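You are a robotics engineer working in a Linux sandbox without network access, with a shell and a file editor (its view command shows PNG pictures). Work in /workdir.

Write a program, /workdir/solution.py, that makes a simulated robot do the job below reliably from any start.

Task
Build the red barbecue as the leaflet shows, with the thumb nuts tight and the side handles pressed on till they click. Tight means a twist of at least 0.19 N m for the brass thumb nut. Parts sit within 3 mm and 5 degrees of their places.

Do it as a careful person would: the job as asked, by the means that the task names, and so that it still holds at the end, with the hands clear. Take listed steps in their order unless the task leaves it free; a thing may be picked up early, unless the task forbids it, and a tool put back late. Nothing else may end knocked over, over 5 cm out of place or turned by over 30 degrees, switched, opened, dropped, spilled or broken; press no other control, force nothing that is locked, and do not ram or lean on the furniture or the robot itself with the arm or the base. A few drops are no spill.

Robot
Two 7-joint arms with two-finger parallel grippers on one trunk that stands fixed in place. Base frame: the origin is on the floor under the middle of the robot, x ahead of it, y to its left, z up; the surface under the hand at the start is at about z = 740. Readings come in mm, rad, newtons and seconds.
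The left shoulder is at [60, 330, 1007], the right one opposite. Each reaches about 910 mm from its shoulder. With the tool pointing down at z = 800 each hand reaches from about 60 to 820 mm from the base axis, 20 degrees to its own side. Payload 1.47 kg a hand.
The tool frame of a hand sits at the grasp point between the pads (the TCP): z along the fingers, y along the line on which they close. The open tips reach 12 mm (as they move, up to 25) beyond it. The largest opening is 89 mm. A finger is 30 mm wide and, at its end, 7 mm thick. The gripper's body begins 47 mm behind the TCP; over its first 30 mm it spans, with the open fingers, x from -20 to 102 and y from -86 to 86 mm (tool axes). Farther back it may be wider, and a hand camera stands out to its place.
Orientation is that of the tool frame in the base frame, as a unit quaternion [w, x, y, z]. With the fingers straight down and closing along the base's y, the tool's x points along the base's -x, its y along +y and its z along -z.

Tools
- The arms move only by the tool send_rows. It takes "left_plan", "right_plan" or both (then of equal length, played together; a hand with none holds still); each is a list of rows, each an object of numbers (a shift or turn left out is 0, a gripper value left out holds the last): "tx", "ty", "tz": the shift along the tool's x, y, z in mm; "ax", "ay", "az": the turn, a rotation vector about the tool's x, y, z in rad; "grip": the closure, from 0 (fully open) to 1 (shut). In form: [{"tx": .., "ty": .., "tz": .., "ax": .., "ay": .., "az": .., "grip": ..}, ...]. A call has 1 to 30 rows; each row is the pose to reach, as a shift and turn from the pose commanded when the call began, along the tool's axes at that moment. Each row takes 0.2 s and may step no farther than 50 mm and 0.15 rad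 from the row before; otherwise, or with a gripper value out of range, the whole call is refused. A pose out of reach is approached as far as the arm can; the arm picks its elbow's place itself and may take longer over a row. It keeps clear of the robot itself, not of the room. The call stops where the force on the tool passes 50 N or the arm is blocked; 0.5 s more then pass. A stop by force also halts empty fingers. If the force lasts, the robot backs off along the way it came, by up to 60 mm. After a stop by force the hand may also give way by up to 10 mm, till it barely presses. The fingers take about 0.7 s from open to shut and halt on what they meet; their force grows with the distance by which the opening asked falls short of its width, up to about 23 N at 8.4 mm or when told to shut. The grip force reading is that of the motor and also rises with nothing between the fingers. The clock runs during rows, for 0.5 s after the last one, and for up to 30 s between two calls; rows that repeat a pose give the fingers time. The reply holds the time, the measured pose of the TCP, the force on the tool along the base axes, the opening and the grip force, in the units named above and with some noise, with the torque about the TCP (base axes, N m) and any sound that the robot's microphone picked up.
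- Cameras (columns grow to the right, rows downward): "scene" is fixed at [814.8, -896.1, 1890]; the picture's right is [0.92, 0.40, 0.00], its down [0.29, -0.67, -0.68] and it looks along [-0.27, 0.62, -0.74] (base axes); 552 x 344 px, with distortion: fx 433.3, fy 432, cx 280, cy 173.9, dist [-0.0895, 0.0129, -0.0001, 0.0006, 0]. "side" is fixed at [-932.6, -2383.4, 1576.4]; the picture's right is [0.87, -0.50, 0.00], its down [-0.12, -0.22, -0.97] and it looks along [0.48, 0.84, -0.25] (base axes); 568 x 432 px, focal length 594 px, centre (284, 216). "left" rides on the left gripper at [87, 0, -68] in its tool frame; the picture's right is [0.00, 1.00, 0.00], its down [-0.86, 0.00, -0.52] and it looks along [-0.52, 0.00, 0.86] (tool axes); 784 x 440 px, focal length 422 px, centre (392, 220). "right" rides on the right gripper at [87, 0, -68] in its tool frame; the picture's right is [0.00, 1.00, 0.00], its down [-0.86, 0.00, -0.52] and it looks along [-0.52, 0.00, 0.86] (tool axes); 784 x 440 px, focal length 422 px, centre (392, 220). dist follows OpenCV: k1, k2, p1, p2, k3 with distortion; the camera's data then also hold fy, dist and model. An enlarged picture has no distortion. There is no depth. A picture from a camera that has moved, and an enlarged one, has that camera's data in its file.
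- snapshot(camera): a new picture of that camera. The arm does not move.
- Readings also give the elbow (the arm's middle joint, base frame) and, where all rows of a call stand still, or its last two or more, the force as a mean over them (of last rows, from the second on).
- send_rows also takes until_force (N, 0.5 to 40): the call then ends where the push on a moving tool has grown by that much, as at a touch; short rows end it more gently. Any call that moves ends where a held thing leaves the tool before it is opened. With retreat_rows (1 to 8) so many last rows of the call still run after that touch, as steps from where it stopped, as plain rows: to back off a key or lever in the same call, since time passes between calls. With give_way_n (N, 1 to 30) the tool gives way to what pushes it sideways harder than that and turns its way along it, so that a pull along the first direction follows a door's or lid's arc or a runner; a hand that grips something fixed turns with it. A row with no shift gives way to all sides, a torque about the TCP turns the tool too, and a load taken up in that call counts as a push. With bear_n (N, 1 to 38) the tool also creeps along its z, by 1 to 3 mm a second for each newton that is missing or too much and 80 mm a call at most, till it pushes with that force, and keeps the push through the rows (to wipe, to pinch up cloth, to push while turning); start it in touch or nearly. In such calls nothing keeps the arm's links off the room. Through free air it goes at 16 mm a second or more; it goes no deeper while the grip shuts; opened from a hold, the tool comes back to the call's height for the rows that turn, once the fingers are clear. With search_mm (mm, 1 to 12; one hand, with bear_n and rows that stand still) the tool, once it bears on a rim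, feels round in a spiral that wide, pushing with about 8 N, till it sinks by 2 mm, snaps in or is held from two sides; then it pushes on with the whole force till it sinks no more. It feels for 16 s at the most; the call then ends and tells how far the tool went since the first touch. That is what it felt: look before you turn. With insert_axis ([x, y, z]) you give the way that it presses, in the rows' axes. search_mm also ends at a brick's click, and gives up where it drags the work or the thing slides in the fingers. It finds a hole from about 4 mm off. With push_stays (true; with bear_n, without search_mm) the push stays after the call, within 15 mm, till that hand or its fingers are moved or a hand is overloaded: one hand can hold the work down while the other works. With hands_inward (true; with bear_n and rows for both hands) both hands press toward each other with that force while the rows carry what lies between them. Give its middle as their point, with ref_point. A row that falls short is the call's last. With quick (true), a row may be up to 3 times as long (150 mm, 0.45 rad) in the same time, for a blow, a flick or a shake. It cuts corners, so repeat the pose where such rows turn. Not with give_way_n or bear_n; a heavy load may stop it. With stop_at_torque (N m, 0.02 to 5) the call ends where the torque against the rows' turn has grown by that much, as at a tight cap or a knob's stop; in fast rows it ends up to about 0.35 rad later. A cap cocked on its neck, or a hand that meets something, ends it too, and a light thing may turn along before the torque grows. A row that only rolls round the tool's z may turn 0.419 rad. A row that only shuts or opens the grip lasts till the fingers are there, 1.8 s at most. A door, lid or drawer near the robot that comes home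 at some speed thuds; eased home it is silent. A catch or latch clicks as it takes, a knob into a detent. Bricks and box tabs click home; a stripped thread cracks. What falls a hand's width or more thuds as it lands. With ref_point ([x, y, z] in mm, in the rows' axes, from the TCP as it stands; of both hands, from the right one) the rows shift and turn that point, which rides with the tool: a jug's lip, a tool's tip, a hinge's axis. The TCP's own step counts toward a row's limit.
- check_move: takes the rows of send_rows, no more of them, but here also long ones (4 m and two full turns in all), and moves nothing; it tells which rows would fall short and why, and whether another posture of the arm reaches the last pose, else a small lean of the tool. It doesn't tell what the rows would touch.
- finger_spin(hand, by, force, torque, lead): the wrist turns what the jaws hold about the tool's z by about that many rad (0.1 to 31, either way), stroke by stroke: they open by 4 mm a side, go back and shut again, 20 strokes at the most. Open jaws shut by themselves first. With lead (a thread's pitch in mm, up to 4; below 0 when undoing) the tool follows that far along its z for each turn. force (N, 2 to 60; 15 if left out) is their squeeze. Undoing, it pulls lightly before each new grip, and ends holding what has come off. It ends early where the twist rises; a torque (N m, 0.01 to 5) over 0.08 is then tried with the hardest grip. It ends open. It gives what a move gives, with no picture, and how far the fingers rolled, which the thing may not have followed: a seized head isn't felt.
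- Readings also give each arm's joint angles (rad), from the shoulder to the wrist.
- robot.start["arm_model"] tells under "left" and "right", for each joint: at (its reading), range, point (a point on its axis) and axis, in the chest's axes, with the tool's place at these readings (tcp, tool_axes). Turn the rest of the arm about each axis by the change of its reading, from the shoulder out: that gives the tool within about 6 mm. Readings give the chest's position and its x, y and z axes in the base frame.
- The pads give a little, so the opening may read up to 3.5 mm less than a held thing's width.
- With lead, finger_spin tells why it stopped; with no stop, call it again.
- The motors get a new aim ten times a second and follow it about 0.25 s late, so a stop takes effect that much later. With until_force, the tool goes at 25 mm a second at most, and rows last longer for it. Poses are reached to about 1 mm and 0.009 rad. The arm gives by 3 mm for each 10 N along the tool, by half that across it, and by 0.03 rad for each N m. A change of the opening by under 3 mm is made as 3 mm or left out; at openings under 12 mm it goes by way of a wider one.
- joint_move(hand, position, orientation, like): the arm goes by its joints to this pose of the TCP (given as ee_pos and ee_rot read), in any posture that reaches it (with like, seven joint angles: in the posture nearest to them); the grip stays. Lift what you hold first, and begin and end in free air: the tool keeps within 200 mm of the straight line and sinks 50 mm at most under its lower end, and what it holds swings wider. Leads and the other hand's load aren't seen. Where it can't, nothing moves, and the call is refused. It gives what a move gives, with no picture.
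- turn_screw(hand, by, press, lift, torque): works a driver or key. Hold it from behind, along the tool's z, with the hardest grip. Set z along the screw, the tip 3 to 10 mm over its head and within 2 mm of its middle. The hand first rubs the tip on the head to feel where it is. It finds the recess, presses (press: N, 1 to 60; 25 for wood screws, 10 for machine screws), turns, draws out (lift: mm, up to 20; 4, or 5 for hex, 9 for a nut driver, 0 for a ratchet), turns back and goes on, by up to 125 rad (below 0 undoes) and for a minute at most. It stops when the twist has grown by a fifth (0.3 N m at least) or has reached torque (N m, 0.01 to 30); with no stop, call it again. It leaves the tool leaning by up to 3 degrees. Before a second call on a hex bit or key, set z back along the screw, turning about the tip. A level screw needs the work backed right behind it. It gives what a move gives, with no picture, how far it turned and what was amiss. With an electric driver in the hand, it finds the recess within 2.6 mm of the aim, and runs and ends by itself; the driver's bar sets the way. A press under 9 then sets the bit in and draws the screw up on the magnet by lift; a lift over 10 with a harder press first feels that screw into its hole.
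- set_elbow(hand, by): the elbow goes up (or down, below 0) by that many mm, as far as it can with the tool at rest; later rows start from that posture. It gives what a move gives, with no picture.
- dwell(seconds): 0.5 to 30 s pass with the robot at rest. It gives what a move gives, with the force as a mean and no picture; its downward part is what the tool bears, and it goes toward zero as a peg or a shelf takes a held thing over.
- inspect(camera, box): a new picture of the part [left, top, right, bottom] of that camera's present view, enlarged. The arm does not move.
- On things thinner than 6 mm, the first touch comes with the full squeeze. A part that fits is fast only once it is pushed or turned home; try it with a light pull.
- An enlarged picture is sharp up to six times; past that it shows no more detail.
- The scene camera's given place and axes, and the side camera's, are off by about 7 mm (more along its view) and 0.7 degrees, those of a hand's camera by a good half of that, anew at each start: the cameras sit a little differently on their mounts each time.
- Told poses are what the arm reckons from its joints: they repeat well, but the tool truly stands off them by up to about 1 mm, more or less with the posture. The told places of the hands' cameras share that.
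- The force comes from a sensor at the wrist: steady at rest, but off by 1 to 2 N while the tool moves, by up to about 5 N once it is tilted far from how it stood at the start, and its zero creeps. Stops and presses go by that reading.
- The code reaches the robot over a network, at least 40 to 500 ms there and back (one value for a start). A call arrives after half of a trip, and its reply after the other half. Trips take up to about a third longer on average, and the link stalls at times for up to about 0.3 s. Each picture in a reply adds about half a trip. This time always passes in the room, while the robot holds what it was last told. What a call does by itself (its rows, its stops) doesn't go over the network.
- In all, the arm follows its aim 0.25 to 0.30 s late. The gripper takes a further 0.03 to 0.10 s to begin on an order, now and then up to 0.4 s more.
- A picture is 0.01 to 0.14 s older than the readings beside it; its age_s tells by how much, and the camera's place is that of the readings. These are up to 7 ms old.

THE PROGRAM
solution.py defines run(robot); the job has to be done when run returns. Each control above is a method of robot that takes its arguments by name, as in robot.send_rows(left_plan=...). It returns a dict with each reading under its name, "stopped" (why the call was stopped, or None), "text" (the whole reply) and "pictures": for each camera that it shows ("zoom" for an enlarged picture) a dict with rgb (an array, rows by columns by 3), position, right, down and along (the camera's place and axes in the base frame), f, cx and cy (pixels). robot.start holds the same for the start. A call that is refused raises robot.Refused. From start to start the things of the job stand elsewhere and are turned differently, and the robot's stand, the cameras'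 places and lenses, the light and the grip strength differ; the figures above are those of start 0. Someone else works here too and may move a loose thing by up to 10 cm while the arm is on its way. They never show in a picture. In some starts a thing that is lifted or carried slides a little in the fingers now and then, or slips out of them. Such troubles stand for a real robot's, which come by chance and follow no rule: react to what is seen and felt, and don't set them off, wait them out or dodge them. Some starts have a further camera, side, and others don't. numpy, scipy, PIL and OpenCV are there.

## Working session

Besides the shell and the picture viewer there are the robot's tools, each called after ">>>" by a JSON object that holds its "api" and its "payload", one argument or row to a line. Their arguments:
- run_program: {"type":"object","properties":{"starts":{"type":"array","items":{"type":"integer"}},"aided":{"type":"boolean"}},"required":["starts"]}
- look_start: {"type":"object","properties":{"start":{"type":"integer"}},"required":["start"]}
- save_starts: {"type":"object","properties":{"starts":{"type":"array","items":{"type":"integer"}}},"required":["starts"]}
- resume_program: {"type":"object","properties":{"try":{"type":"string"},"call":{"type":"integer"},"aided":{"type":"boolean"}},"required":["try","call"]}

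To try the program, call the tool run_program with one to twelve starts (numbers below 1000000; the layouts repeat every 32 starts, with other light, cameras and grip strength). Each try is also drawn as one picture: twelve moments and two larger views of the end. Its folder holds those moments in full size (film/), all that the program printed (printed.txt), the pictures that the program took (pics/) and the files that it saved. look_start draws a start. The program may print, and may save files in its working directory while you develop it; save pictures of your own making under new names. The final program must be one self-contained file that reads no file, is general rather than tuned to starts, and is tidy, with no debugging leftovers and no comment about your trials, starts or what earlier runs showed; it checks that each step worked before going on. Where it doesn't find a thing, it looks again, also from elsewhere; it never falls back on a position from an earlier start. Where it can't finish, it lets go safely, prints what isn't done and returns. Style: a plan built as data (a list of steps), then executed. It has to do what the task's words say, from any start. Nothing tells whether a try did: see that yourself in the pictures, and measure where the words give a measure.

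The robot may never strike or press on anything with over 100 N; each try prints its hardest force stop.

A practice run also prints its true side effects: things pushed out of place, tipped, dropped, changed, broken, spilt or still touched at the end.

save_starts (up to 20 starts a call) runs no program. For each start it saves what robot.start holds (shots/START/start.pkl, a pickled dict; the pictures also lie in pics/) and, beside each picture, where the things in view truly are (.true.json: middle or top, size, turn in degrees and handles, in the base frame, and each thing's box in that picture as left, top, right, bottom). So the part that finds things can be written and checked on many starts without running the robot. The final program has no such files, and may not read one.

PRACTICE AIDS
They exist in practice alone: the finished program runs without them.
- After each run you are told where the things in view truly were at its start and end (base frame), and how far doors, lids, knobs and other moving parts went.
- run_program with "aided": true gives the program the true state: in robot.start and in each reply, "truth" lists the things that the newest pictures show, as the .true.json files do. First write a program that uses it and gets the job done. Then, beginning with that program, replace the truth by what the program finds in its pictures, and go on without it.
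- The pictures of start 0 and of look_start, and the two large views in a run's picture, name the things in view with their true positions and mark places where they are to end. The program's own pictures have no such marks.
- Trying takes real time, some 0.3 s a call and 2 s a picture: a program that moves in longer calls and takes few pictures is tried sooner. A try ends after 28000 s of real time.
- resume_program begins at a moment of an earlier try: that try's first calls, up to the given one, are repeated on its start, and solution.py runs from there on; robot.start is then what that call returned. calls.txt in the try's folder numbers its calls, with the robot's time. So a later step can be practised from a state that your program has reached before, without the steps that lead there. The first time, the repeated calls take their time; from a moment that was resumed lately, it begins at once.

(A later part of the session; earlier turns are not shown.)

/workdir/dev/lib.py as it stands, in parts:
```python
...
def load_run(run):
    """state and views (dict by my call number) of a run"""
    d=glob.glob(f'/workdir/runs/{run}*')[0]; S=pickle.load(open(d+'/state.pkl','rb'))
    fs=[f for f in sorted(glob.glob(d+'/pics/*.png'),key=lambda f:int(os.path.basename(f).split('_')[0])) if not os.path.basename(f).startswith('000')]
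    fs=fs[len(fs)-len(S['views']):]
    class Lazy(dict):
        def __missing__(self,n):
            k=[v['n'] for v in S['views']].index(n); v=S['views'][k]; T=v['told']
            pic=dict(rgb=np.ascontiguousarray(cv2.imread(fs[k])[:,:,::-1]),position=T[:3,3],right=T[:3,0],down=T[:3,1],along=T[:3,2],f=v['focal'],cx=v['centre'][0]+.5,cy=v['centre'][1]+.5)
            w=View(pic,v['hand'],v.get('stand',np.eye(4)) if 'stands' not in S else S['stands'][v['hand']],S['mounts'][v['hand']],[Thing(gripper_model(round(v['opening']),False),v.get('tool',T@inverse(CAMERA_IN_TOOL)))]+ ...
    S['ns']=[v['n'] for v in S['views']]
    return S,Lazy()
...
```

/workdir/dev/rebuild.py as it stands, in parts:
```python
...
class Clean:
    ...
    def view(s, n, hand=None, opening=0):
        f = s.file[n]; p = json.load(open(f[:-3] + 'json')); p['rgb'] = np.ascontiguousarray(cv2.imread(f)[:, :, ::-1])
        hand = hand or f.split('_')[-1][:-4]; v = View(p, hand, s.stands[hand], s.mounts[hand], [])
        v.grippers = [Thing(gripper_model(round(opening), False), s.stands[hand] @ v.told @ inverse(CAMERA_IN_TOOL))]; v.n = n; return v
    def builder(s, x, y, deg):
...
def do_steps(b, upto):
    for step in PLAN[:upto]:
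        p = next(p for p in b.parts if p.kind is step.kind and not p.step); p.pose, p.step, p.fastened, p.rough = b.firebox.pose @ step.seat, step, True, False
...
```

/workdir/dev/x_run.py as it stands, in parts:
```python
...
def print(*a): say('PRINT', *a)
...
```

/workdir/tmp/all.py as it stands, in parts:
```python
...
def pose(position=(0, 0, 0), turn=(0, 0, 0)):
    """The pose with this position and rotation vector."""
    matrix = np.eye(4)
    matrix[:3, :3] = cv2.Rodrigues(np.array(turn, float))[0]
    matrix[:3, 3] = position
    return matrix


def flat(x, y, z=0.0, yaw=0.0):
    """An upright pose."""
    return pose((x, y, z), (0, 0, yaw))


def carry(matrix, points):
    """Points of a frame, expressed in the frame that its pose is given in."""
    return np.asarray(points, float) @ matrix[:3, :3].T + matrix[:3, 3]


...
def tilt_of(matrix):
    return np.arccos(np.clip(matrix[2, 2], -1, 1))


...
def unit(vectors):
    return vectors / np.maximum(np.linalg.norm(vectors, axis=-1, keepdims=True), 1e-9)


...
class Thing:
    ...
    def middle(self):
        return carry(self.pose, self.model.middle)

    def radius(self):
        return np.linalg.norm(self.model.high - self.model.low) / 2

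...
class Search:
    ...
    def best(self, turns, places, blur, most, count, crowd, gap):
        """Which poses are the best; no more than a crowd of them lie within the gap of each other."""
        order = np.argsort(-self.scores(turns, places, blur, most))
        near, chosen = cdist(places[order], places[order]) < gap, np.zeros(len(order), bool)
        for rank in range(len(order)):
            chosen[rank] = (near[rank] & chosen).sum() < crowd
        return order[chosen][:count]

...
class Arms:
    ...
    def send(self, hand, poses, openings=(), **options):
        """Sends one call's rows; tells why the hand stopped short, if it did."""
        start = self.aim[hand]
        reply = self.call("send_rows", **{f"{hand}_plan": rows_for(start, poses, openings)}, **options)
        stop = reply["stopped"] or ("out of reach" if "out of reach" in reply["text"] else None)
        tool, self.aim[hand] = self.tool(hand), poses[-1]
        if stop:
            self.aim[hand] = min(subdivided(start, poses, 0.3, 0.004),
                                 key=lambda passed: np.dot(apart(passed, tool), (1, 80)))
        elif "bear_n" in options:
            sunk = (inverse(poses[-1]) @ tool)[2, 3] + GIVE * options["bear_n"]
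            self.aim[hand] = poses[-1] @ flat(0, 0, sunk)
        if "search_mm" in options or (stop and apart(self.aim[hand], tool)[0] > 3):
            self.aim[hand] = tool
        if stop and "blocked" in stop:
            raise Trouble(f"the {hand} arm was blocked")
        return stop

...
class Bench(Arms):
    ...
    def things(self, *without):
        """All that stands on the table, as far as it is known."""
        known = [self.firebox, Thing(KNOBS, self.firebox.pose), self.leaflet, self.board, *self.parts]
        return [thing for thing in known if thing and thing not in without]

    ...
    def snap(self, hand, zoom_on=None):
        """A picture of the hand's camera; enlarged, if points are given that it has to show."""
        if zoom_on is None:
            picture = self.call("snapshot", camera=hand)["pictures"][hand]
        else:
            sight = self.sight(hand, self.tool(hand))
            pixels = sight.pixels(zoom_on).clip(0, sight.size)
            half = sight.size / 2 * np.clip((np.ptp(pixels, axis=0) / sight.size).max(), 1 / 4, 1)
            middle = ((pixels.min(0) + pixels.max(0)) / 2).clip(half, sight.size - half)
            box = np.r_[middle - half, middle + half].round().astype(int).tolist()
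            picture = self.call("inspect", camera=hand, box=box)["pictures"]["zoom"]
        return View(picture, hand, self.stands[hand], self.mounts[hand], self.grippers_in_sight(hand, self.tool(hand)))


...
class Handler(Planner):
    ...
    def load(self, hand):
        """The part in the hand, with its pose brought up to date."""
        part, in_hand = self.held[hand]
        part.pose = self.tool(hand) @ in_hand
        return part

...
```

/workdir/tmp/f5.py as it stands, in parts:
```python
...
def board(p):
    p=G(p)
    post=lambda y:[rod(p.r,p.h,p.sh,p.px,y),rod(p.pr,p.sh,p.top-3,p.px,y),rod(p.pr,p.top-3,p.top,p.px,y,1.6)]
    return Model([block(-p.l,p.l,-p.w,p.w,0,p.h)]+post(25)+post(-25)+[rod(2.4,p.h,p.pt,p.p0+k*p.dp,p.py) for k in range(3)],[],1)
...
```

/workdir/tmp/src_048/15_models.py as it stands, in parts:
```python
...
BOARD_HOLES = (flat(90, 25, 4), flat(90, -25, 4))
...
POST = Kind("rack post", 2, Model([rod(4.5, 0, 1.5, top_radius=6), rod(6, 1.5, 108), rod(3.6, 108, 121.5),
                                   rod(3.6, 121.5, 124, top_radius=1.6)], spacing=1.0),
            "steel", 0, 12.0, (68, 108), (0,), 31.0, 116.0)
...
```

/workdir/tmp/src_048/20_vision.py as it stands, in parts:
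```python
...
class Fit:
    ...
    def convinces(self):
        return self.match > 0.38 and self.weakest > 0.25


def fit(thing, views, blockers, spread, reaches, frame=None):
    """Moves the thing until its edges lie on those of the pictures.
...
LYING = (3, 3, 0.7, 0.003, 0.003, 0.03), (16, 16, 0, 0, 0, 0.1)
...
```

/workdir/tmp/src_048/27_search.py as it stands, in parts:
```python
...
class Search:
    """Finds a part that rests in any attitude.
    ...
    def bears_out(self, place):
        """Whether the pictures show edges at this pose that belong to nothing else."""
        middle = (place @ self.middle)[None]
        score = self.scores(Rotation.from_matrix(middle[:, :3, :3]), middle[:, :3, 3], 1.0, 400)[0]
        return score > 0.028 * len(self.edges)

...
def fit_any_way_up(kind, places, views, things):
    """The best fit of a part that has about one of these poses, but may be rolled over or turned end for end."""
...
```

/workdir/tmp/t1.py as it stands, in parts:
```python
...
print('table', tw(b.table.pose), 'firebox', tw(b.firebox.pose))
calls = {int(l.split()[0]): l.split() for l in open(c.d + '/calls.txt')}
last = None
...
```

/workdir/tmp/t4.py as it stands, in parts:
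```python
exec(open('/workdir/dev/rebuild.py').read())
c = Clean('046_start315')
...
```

View /workdir/tmp/a.png

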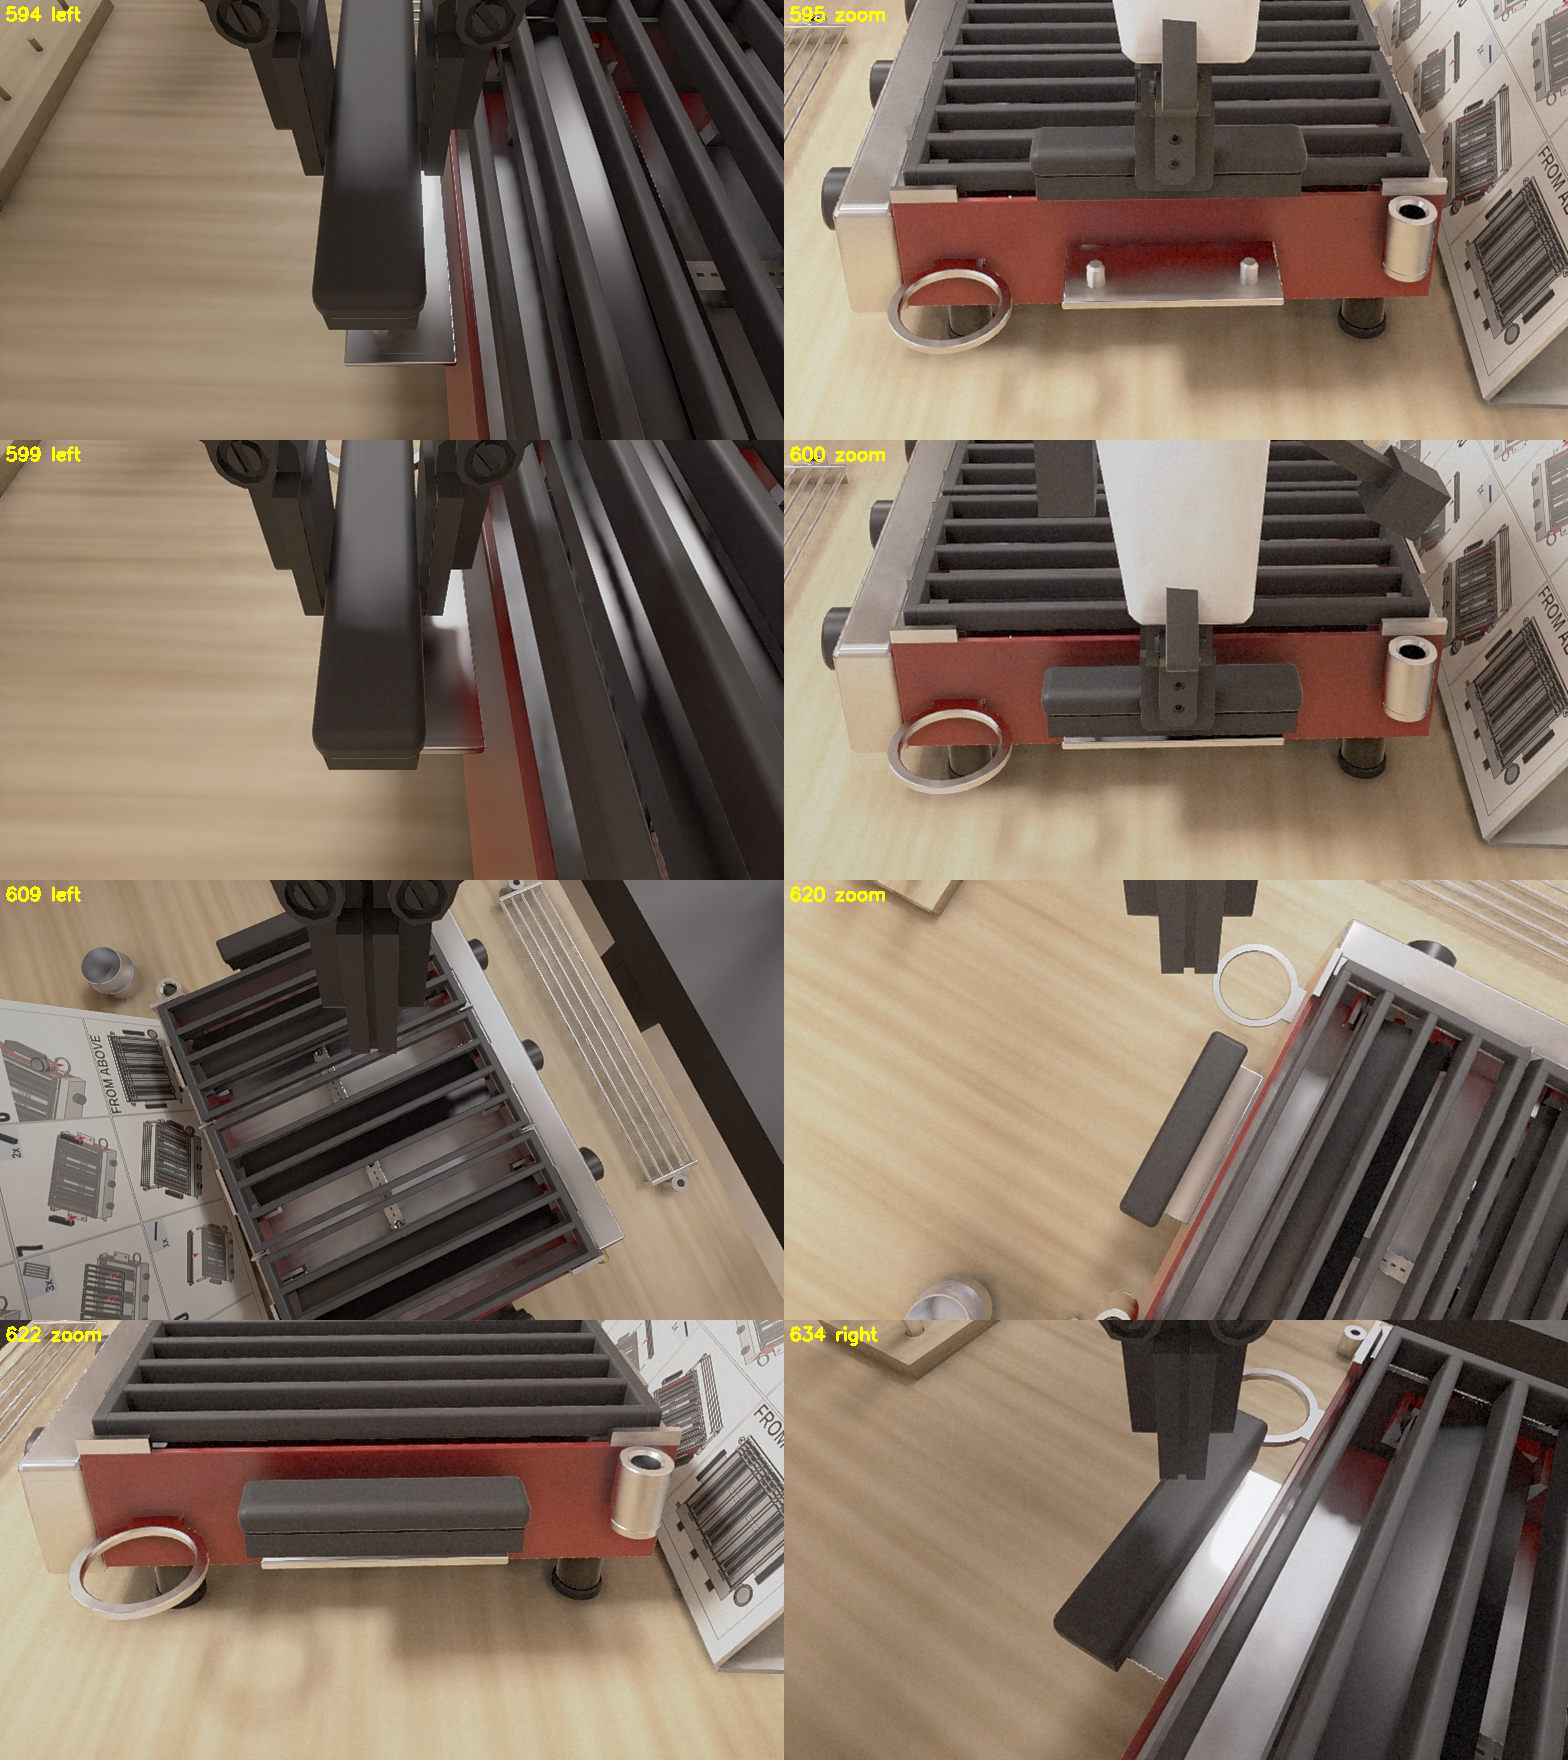

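```bash
cd /workdir && cat > tmp/n48.py <<'EOF'
import glob, os, cv2, numpy as np, itertools
rows = []
for run in sorted(glob.glob('/workdir/runs/048_*')):
    L = [l.split() for l in open(run + '/calls.txt')]
    calls = [int(l[0]) for l in L if l[-1] in ('snapshot', 'inspect')]
    files = sorted((f for f in glob.glob(run + '/pics/*.png') if not os.path.basename(f).startswith('000')), key=lambda f: int(os.path.basename(f).split('_')[0]))
    F = dict(zip(calls, files)); ends = []
    for k, g in itertools.groupby(L, key=lambda l: l[-1]):
        g = list(g)
        if k == 'send_rows' and len(g) > 14: ends.append((int(g[-1][0]), len(g)))
    print(run[-3:], ends); ims = []
    for n, _ in ends[:3]:
        m = next(c for c in calls if c > n and 'zoom' in F[c])
        im = cv2.rotate(cv2.imread(F[m]), cv2.ROTATE_180); h, w = im.shape[:2]
        im = cv2.resize(im[int(h*.25):int(h*.95), int(w*.28):int(w*.72)], (300, 268), interpolation=cv2.INTER_CUBIC); im = np.uint8(255 * (im / 255.) ** 0.7)
        cv2.putText(im, f'{run[-3:]} {m}', (5, 20), 0, 0.6, (0, 255, 255), 2); ims.append(im)
    rows.append(np.hstack(ims))
cv2.imwrite('/workdir/tmp/a.png', np.hstack([np.vstack(rows[:5]), np.vstack(rows[5:])]))
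EOF
python3 tmp/n48.py
```

```text
318 [(243, 46), (330, 47), (435, 47)]
319 [(208, 46), (275, 46), (343, 46)]
320 [(258, 47), (344, 47), (411, 47)]
321 [(252, 47), (319, 46), (388, 47)]
322 [(220, 46), (293, 47), (361, 46)]
323 [(206, 47), (292, 47), (360, 47)]
324 [(211, 46), (321, 46), (389, 46)]
325 [(240, 46), (309, 46), (377, 46)]
326 [(240, 47), (325, 47), (437, 47)]
327 [(201, 47), (272, 47), (341, 47)]
```

View /workdir/tmp/a.png

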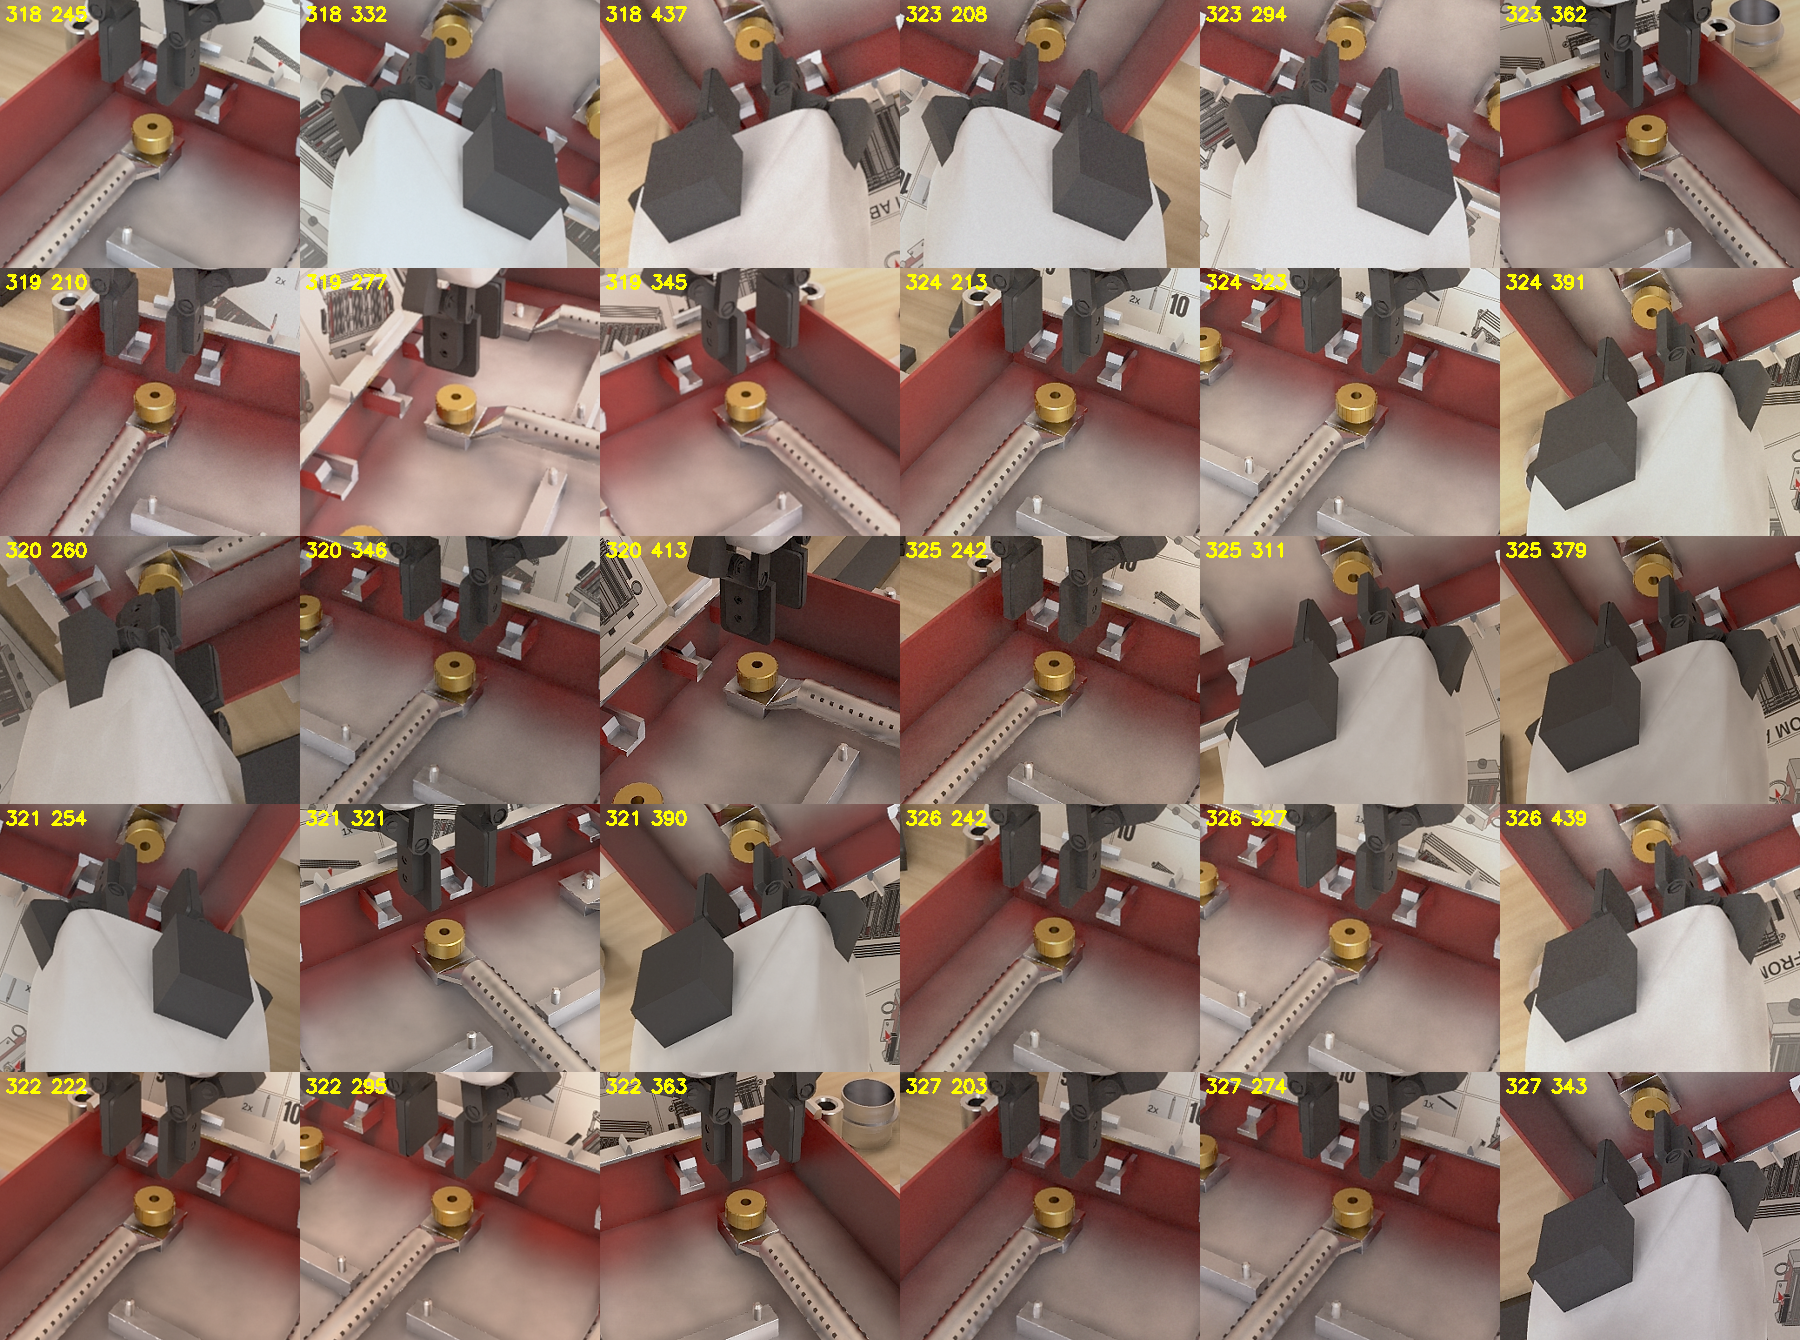

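```bash
cd /workdir && cat > tmp/h48.py <<'EOF'
exec(open('/workdir/dev/rebuild.py').read())
FB = {318: (559, 92, -92), 319: (523, 81, -83), 320: (494, 204, -90), 321: (592, -22, -87), 322: (501, 134, -93), 323: (551, 83, -88), 324: (554, 65, -90), 325: (516, 12, -93), 326: (554, 75, -91), 327: (554, 84, -89)}
tiles = []
for s, (x, y, deg) in FB.items():
    c = Clean(f'048_start{s}'); F = flat(x, y, 740, np.radians(deg + 90)) @ flat(15, 8.5); ns = sorted(c.file)
    for side in (1, -1):
        P = carry(F, np.array([(a, side * 209, z) for a in (-75, 75) for z in (70, 110)])); best = None
        for n in ns[-45:]:
            p = json.load(open(c.file[n][:-3] + 'json')); d = P - p['position']
            z = d @ p['along']; u = p['f'] * (d @ p['right']) / z + p['cx']; v = p['f'] * (d @ p['down']) / z + p['cy']
            if z.min() > 50 and u.min() > 0 and v.min() > 0 and u.max() < 784 and v.max() < 440:
                ray = unit(-d.mean(0)); score = side * (ray @ F[:3, 1]) + 0.004 * ns.index(n)
                if best is None or score > best[0]: best = (score, n, u, v)
        if best is None: tiles.append(np.zeros((250, 380, 3), np.uint8)); continue
        _, n, u, v = best; im = cv2.imread(c.file[n]); h = max(np.ptp(u), np.ptp(v) * 1.52) * 0.6
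        M = np.array([[-190 / h, 0, 190 + 190 / h * u.mean()], [0, -190 / h, 125 + 190 / h * v.mean()]])
        im = np.uint8(255 * (cv2.warpAffine(im, M, (380, 250), flags=cv2.INTER_CUBIC) / 255.) ** 0.65)
        cv2.putText(im, f'{s} {"L" if side > 0 else "R"} {n}/{ns[-1]}', (5, 20), 0, 0.6, (0, 255, 255), 2); tiles.append(im)
cv2.imwrite('/workdir/tmp/a.png', np.vstack([np.hstack(tiles[i:i + 4]) for i in range(0, 20, 4)]))
EOF
python3 tmp/h48.py
```

```text
(no output)
```

View /workdir/tmp/a.png

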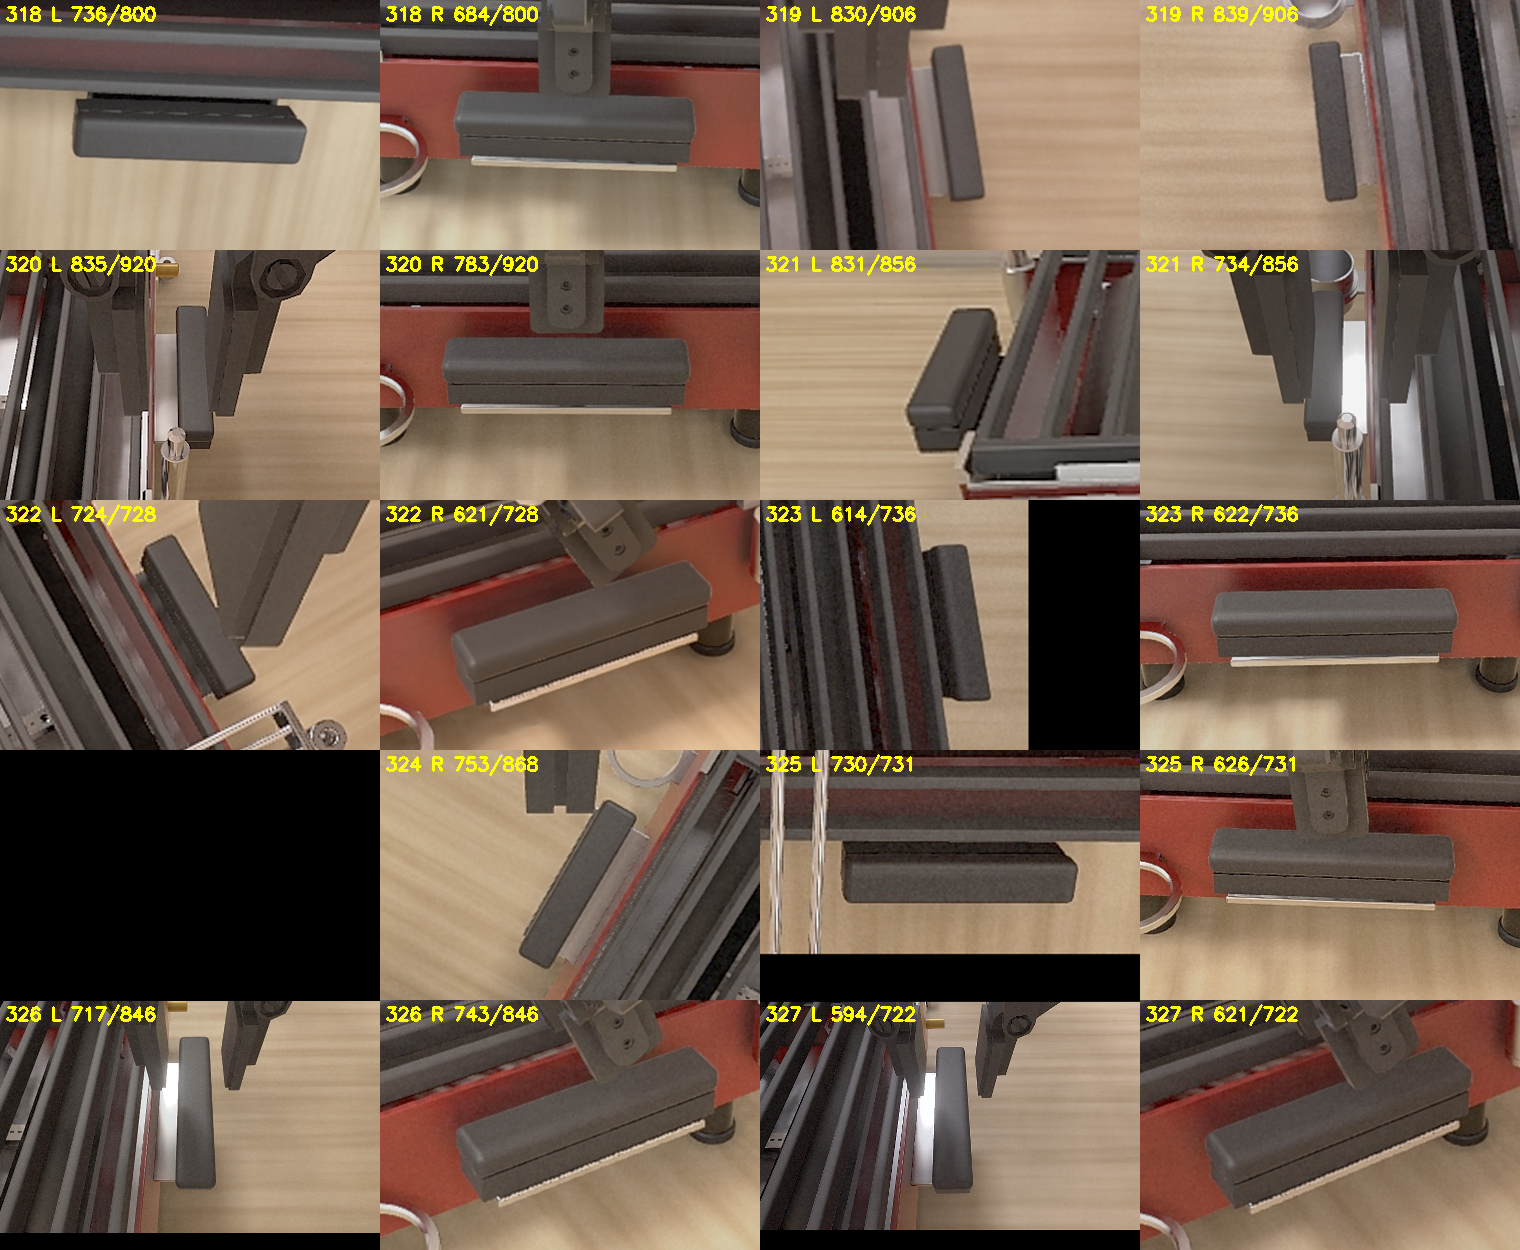

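```bash
cd /workdir && cmp solution.py runs/048_start327/solution.py && echo same; grep -n -i "start [0-9]\|trial\|debug\|TODO\|earlier run\|open(\|pickle\|truth" solution.py; grep -c "print(" solution.py; grep -n "print(" solution.py; python3 - <<'EOF'
L=[l.split() for l in open('/workdir/runs/048_start319/calls.txt')]
print(' '.join(f"{l[0]}:{l[-1][:4]}" for l in L[735:880]))
EOF
```

```text
same
4
2609:                print(f"Trouble with the {step.name}: {trouble}.")
2616:            print(f"Looking round again, because {trouble}.")
2644:        print(f"Stopping, because {trouble}.")
2647:    print(f"Not done: {', '.join(undone)}." if undone else "The barbecue is built.")
736:insp 737:join 738:insp 739:join 740:snap 741:join 742:snap 743:join 744:snap 745:join 746:snap 747:join 748:snap 749:join 750:snap 751:join 752:snap 753:join 754:snap 755:join 756:snap 757:join 758:join 759:join 760:join 761:snap 762:join 763:join 764:join 765:join 766:snap 767:join 768:snap 769:join 770:insp 771:join 772:insp 773:join 774:insp 775:join 776:insp 777:join 778:join 779:send 780:insp 781:join 782:insp 783:join 784:snap 785:join 786:snap 787:join 788:snap 789:join 790:snap 791:join 792:snap 793:join 794:snap 795:join 796:snap 797:join 798:snap 799:join 800:snap 801:join 802:insp 803:join 804:insp 805:join 806:insp 807:join 808:insp 809:send 810:join 811:send 812:insp 813:send 814:join 815:send 816:insp 817:join 818:insp 819:join 820:insp 821:join 822:insp 823:send 824:join 825:snap 826:join 827:join 828:snap 829:join 830:snap 831:join 832:join 833:snap 834:join 835:snap 836:join 837:snap 838:join 839:snap 840:join 841:insp 842:join 843:insp 844:join 845:insp 846:join 847:insp 848:send 849:join 850:snap 851:send 852:send 853:send 854:send 855:join 856:send 857:snap 858:insp 859:send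 860:send 861:send 862:snap 863:insp 864:send 865:send 866:send 867:send 868:send 869:snap 870:insp 871:send 872:send 873:send 874:send 875:send 876:snap 877:insp 878:send 879:send 880:snap
```

```bash
cd /workdir && python3 - <<'EOF'
L=[l.split() for l in open('/workdir/runs/048_start319/calls.txt')]
print(' '.join(f"{l[0]}:{l[-1][:4]}" for l in L[660:735]))
import sys
P=[l[0] for l in L if l[-1]=='inspect' and 680<int(l[0])<737]
open('/workdir/tmp/p.txt','w').write(' '.join(P[-9:]+['842','850','880']))
EOF
python3 tmp/pics.py 048_start319 $(cat tmp/p.txt) c=3 w=560
```

```text
661:send 662:join 663:send 664:snap 665:insp 666:send 667:send 668:send 669:snap 670:insp 671:send 672:send 673:send 674:send 675:send 676:snap 677:insp 678:send 679:send 680:send 681:send 682:send 683:snap 684:insp 685:send 686:send 687:send 688:send 689:send 690:snap 691:insp 692:send 693:send 694:join 695:send 696:send 697:send 698:send 699:join 700:snap 701:join 702:snap 703:join 704:snap 705:join 706:snap 707:join 708:snap 709:join 710:insp 711:join 712:insp 713:join 714:insp 715:join 716:insp 717:join 718:insp 719:join 720:insp 721:join 722:insp 723:join 724:insp 725:join 726:insp 727:join 728:insp 729:join 730:insp 731:join 732:insp 733:join 734:insp 735:join
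720 [542.3, -239.7, 995.8]
722 [650.8, -512.6, 1049.0]
724 [395.6, -466.6, 1008.4]
726 [746.8, -466.4, 1008.4]
728 [363.0, -611.2, 1043.5]
730 [363.3, -343.3, 1003.3]
732 [363.8, -762.5, 940.3]
734 [495.6, -443.0, 1049.6]
736 [454.2, -674.8, 1009.3]Traceback (most recent call last):
  File "/workdir/tmp/pics.py", line 11, in <module>
    f = FILE[int(n)]
        ~~~~^^^^^^^^
KeyError: 842
```

View /workdir/tmp/a.png

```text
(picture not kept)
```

```bash
cd /workdir && python3 tmp/pics.py 048_start319 665 670 691 710 712 714 841 843 850 858 877 880 c=3 w=560 | tail -1
```

```text
271 271
```

View /workdir/tmp/a.png

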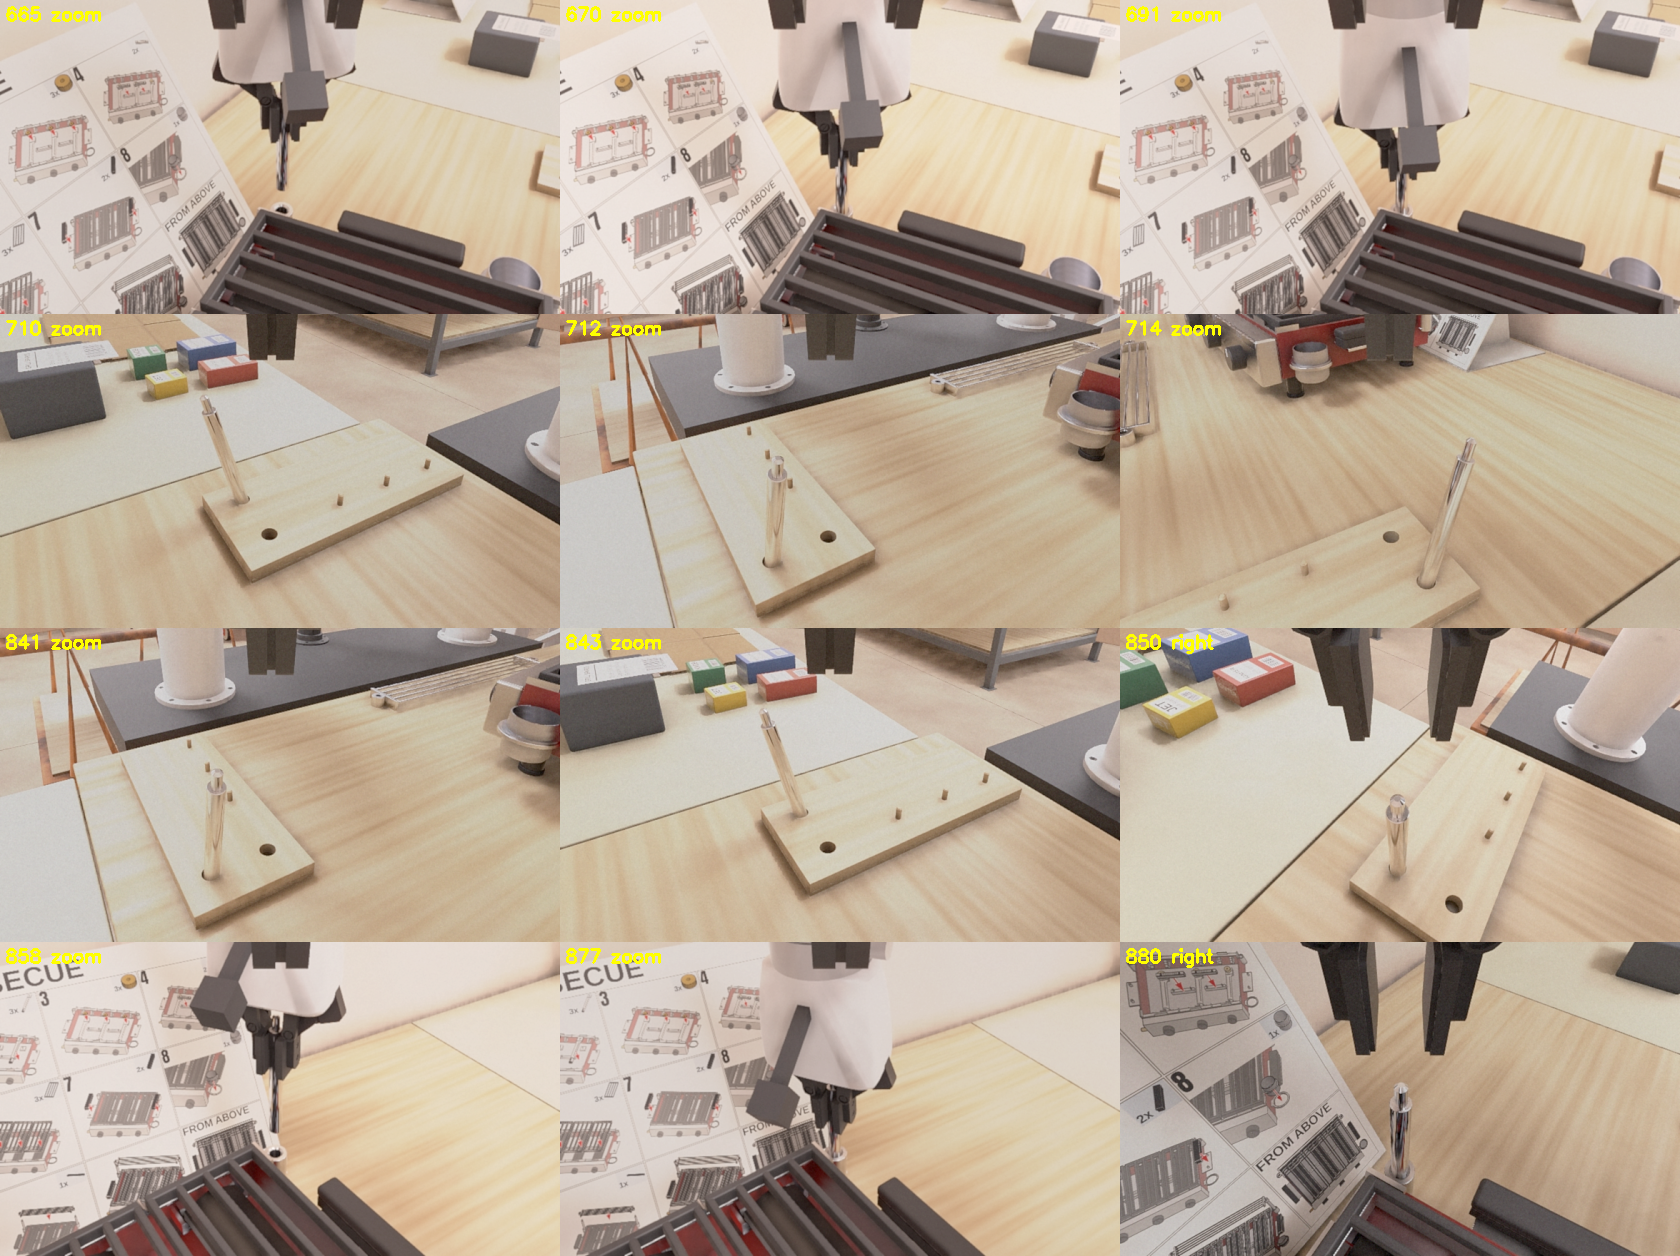

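```bash
cd /workdir && cat src/27_search.py; grep -n "class Fit" -A22 src/20_vision.py; grep -n "POST" src/15_models.py; cat > tmp/t9.py <<'EOF'
exec(open('/workdir/dev/rebuild.py').read())
c = Clean('048_start319'); b = c.builder(523, 81, -83); do_steps(b, 18)
part = [p for p in b.parts if p.kind is POST and not p.step][0]; print(part.pose[:3, 3], [(b.board.pose @ h)[:3, 3] for h in BOARD_HOLES])
part.pose = min((b.board.pose @ h for h in BOARD_HOLES), key=lambda T: T[1, 3])
b.parts.remove(part); things = b.things(); centre = part.middle()
for ns in ((710, 712, 714), (841, 843, 845)):
    views = [c.view(n, 'right') for n in ns]
    search = Search(POST, views, [b.table, *things], centre[2])
    places = search.places(centre, np.full(3, 25 + part.radius() / 3), 3)
    seen = fit_any_way_up(POST, places + [part.pose], views, things)
    print(ns, seen.pose[:3, 3], np.degrees(tilt_of(seen.pose)), seen.match, seen.convinces(), search.bears_out(seen.pose))
    s2 = fit(part, views, things, LYING[0], (3, 1.5, 1), pose(part.middle())); print('  plain', s2.pose[:3, 3], np.degrees(tilt_of(s2.pose)), s2.match, s2.convinces(), search.bears_out(s2.pose))
EOF
timeout 550 python3 tmp/t9.py
```

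```text
# ---------------------------------------------------------------------------------------------
# Finding parts that have fallen
# ---------------------------------------------------------------------------------------------

def unexplained_edges(view, things, scale):
    """The directions of the picture's edges that none of these things accounts for."""
    blur = max(0.5 * scale, 1.2)
    directions = edge_directions(view.colours(blur / 2), blur, view.grain)
    known = np.zeros((*directions.shape[:2], 12), bool)
    for thing in things:
        points, tangents = visible_edges(thing, view, [], 5000)
        pixels = view.pixels(points)
        right, down = (view.pixels(points + tangents) - pixels).T
        columns, rows = pixels.round().astype(int).T
        known[rows, columns, np.round(np.arctan2(down, right) * 12 / np.pi).astype(int) % 12] = True
    width = 2 * round(1.5 * scale + 1.5) + 1
    known = ndimage.maximum_filter(known, (width, width, 3), mode="wrap")
    own = np.round(np.arctan2(directions[..., 1:], directions[..., :1]) * 6 / np.pi).astype(int) % 12
    hidden = silhouette(view, [*view.grippers, *(thing for thing in things if thing.model is LEAFLET)], 4)
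    return directions * ~(np.take_along_axis(known, own, 2) | hidden[..., None])


class Search:
    """Finds a part that rests in any attitude.

    Many poses of its middle are tried, and the best of them climb to where they agree better with the pictures.
    """

    # The blur in mm, the poses that climb, and the edge points that they are judged by.
    ROUNDS = ((7, 300, 40), (5, 300, 60), (4, 200, 80), (3, 150, 100), (2, 100, 150), (1.5, 60, 250))

    def __init__(self, kind, views, things, level):
        model = Model(kind.model.solids)
        self.middle, self.random = pose(model.middle), np.random.default_rng(0)
        self.edges = [(view, view.scale_at(level), unexplained_edges(view, things, view.scale_at(level)))
                      for view in views]
        cells = np.c_[model.points / 5, np.abs(model.tangents) * 1.5, model.normals.sum(1) * 0.7].round()
        chosen = self.random.permutation(np.unique(cells, axis=0, return_index=True)[1])
        self.points, self.tangents = model.points[chosen] - self.middle[:3, 3], model.tangents[chosen]
        self.normals, self.sharp = model.normals[chosen], model.sharp[chosen]

    def scores(self, turns, places, blur, most):
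        """How well each pose agrees with the pictures, judged by so many edge points."""
        turns, points = turns.as_matrix(), self.points[:most]
        total = -0.01 * (TABLE_Z - 3 - places[:, 2] - (turns[:, 2] @ points.T).min(1)).clip(0)
        for view, scale, directions in self.edges:
            rays = np.einsum("nij,ni->nj", turns, unit(view.camera[:3, 3] - places))
            first, second = np.float32(rays @ self.normals[:most].transpose(1, 2, 0))
            length = np.sqrt(1.001 - np.float32(rays @ self.tangents[:most].T) ** 2)
            shown = np.where(self.sharp[:most], length * (np.maximum(first, second) > 0),
                             (length - np.abs(first + second)).clip(0))
            blurred = cv2.GaussianBlur(directions, (0, 0), blur * scale)
            total += (agreement(view, blurred, points, self.tangents[:most], turns, places) * shown).mean(1)
        return total

    def bears_out(self, place):
        """Whether the pictures show edges at this pose that belong to nothing else."""
        middle = (place @ self.middle)[None]
        score = self.scores(Rotation.from_matrix(middle[:, :3, :3]), middle[:, :3, 3], 1.0, 400)[0]
        return score > 0.028 * len(self.edges)

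    def best(self, turns, places, blur, most, count, crowd, gap):
        """Which poses are the best; no more than a crowd of them lie within the gap of each other."""
        order = np.argsort(-self.scores(turns, places, blur, most))
        near, chosen = cdist(places[order], places[order]) < gap, np.zeros(len(order), bool)
        for rank in range(len(order)):
            chosen[rank] = (near[rank] & chosen).sum() < crowd
        return order[chosen][:count]

    def climb(self, turns, places, blur, most, brood=20):
        """For each pose, the best of some poses near it."""
        steps = self.random.normal(size=(len(places), brood, 6))
        steps *= self.random.uniform(size=(len(places), brood, 1)) * blur
        steps[:, 0] = 0
        steps, parents, extent = steps.reshape(-1, 6), np.arange(len(places)).repeat(brood), self.points.std(0)
        turns = turns[parents] * Rotation.from_rotvec(steps[:, 3:] / np.sqrt((extent ** 2).sum() - extent ** 2))
        places = places[parents] + turns.apply(steps[:, :3] * (1 + extent / 8))
        best = self.scores(turns, places, blur, most).reshape(-1, brood).argmax(1) + np.arange(0, len(places), brood)
        return turns[best], places[best]

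    def sown(self, centre, half, count):
        """The best of many random poses that have the middle in this box, and rather lie on a side than lean."""
        angles = self.random.normal(size=(count, 3)) * (9, 0.3, 0.3) * self.random.uniform(size=(count, 1)) ** 0.7
        angles += self.random.integers(4, size=(count, 3)) * (np.pi / 2, 0, np.pi / 2)
        turns = Rotation.from_euler("ZYX", angles)
        places = centre + self.random.uniform(-1, 1, (count, 3)) * half
        best = np.argsort(-self.scores(turns, places, 7, 40))[:int(300 / np.sqrt(np.prod(half) / 1e6 + 1))]
        return turns[best], places[best]

    def places(self, centre, half, count):
        """The likeliest poses that have the middle in this box."""
        turns, places = zip(*(self.sown(centre, half, 30000) for _ in range(int(np.prod(half) / 1e6) + 1)))
        turns, places = Rotation.concatenate(turns), np.vstack(places)
        for blur, climbers, most in self.ROUNDS:
            best = self.best(turns, places, blur, most, climbers, climbers // 4, min(half))
            turns, places = self.climb(*self.climb(turns[best], places[best], blur, most), blur, most)
        return [pose(places[index], turns[index].as_rotvec()) @ inverse(self.middle)
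                for index in self.best(turns, places, 1.5, 400, count, 1, min(half) / 2)]


def rests(thing, things):
    """Whether the thing touches the table or one of the things, sinking into these no more than onto a peg."""
    height, gap = thing.probes()[:, 2].min() - TABLE_Z, clearance(thing, things, 8)
    return height > -4 and gap > -8.5 and min(height, gap) < 5


def toppled(thing):
    """The pose that the thing falls into on the bare table."""
    middle = thing.model.middle
    faces = ConvexHull(thing.model.corners - middle).equations
    down = normal = -thing.pose[2, :3]
    for _ in range(20):
        normal = faces[np.argmin(faces[:, :3] @ normal / faces[:, 3]), :3]
    turn = unit(np.cross(normal, down)) * np.arccos(min(normal @ down, 1))
    return on_table(thing, thing.pose @ pose(middle, turn) @ pose(-middle))


def fit_any_way_up(kind, places, views, things):
    """The best fit of a part that has about one of these poses, but may be rolled over or turned end for end."""
    middle, long = pose(kind.model.middle), np.eye(3)[0 if kind.turns else 2]
    spread = np.r_[2, 2, 2, np.where(long, 0.2 * (kind.turns > 0), 0.06)]
    rolls = {BURNER: 8, POST: 2}.get(kind, 4)

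    def tried(place):
        thing = Thing(kind.model, place)
        thing.pose = fit(thing, views, things, spread, (3, 1.5), place @ middle).pose
        shifts = grid(*((size, 1.5) for size in 1.5 + long * thing.radius() / 2), 0, 0, 0)
        thing.pose = scan(thing, views, things, shifts, 1.5, thing.pose @ middle, 1)[0]
        return fit(thing, views, things, spread, (1.5, 0.8, 0.4), thing.pose @ middle)

    def support(seen):
        upright = 1.05 if tilt_of(seen.pose) < 0.8 else 1.0
        resting = 1.0 if rests(Thing(kind.model, seen.pose), things) else 0.6
        return seen.evidence() * upright * resting

    def turned(place):
        return [tried(place @ middle @ flat(0, 0, 0, end) @ pose(turn=(roll, 0, 0)) @ inverse(middle))
                for roll in np.arange(rolls) * 2 * np.pi / rolls for end in (0, np.pi)[:1 + (kind.turns == 1)]]

    best = max(turned(places[0]) + [tried(place) for place in places[1:]], key=support)
    best = max([best] + turned(best.pose), key=support)
    thing = Thing(kind.model, best.pose)
    if clearance(thing, things, 4) < 4:
        return best
    thing.pose, frame = toppled(thing), pose(thing.middle())
    starts = [thing.pose] + scan(thing, views, things, grid((28, 2), (28, 2), 0, 0, 0, 0), 2.0, frame)
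    lying = best_fit(thing, starts, views, things, LYING[0], (1.5, 0.8, 0.4), frame)
    return lying if lying.merit() > best.merit() - 0.1 else best
142:class Fit:
143-    pose: np.ndarray
144-    match: float = 0.0      # the share of the edges that the pictures show where they should
145-    weakest: float = 0.0    # that of the edges that fix it along its length or across it, whichever is less
146-    information: np.ndarray = None
147-    count: int = 0          # of the edge points in sight
148-
149-    def merit(self):
150-        return 0.7 * self.match + 0.3 * self.weakest
151-
152-    def evidence(self):
153-        """How many more edge points the pictures bear out than would be by chance."""
154-        return self.count * (self.match - 0.25)
155-
156-    def convinces(self):
157-        return self.match > 0.38 and self.weakest > 0.25
158-
159-
160-def fit(thing, views, blockers, spread, reaches, frame=None):
161-    """Moves the thing until its edges lie on those of the pictures.
162-
163-    spread tells how far it is likely to shift and turn along the axes of the frame, reaches how
164-    many mm from its edges the pictures are searched in each round.
117:POST = Kind("rack post", 2, Model([rod(4.5, 0, 1.5, top_radius=6), rod(6, 1.5, 108), rod(3.6, 108, 121.5),
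124:KINDS = (NUT, GRATE, TENT, RACK, BURNER, HANDLE, CUP, CHANNEL, POST)
[ 422.29 -450.28  744.  ] [array([ 422.19, -400.28,  744.  ]), array([ 422.29, -450.28,  744.  ])]
(710, 712, 714) [ 420.74 -450.61  746.51] 14.13255185437789 0.60721697498983 True True
  plain [ 426.87 -450.74  746.71] 0.13952397604144806 0.17489275199831467 False False
(841, 843, 845) [ 422.82 -451.47  752.14] 8.439149891517975 0.32352653896759104 False True
  plain [ 426.42 -450.78  746.87] 0.0432956243538771 0.1702214438678984 False False
```

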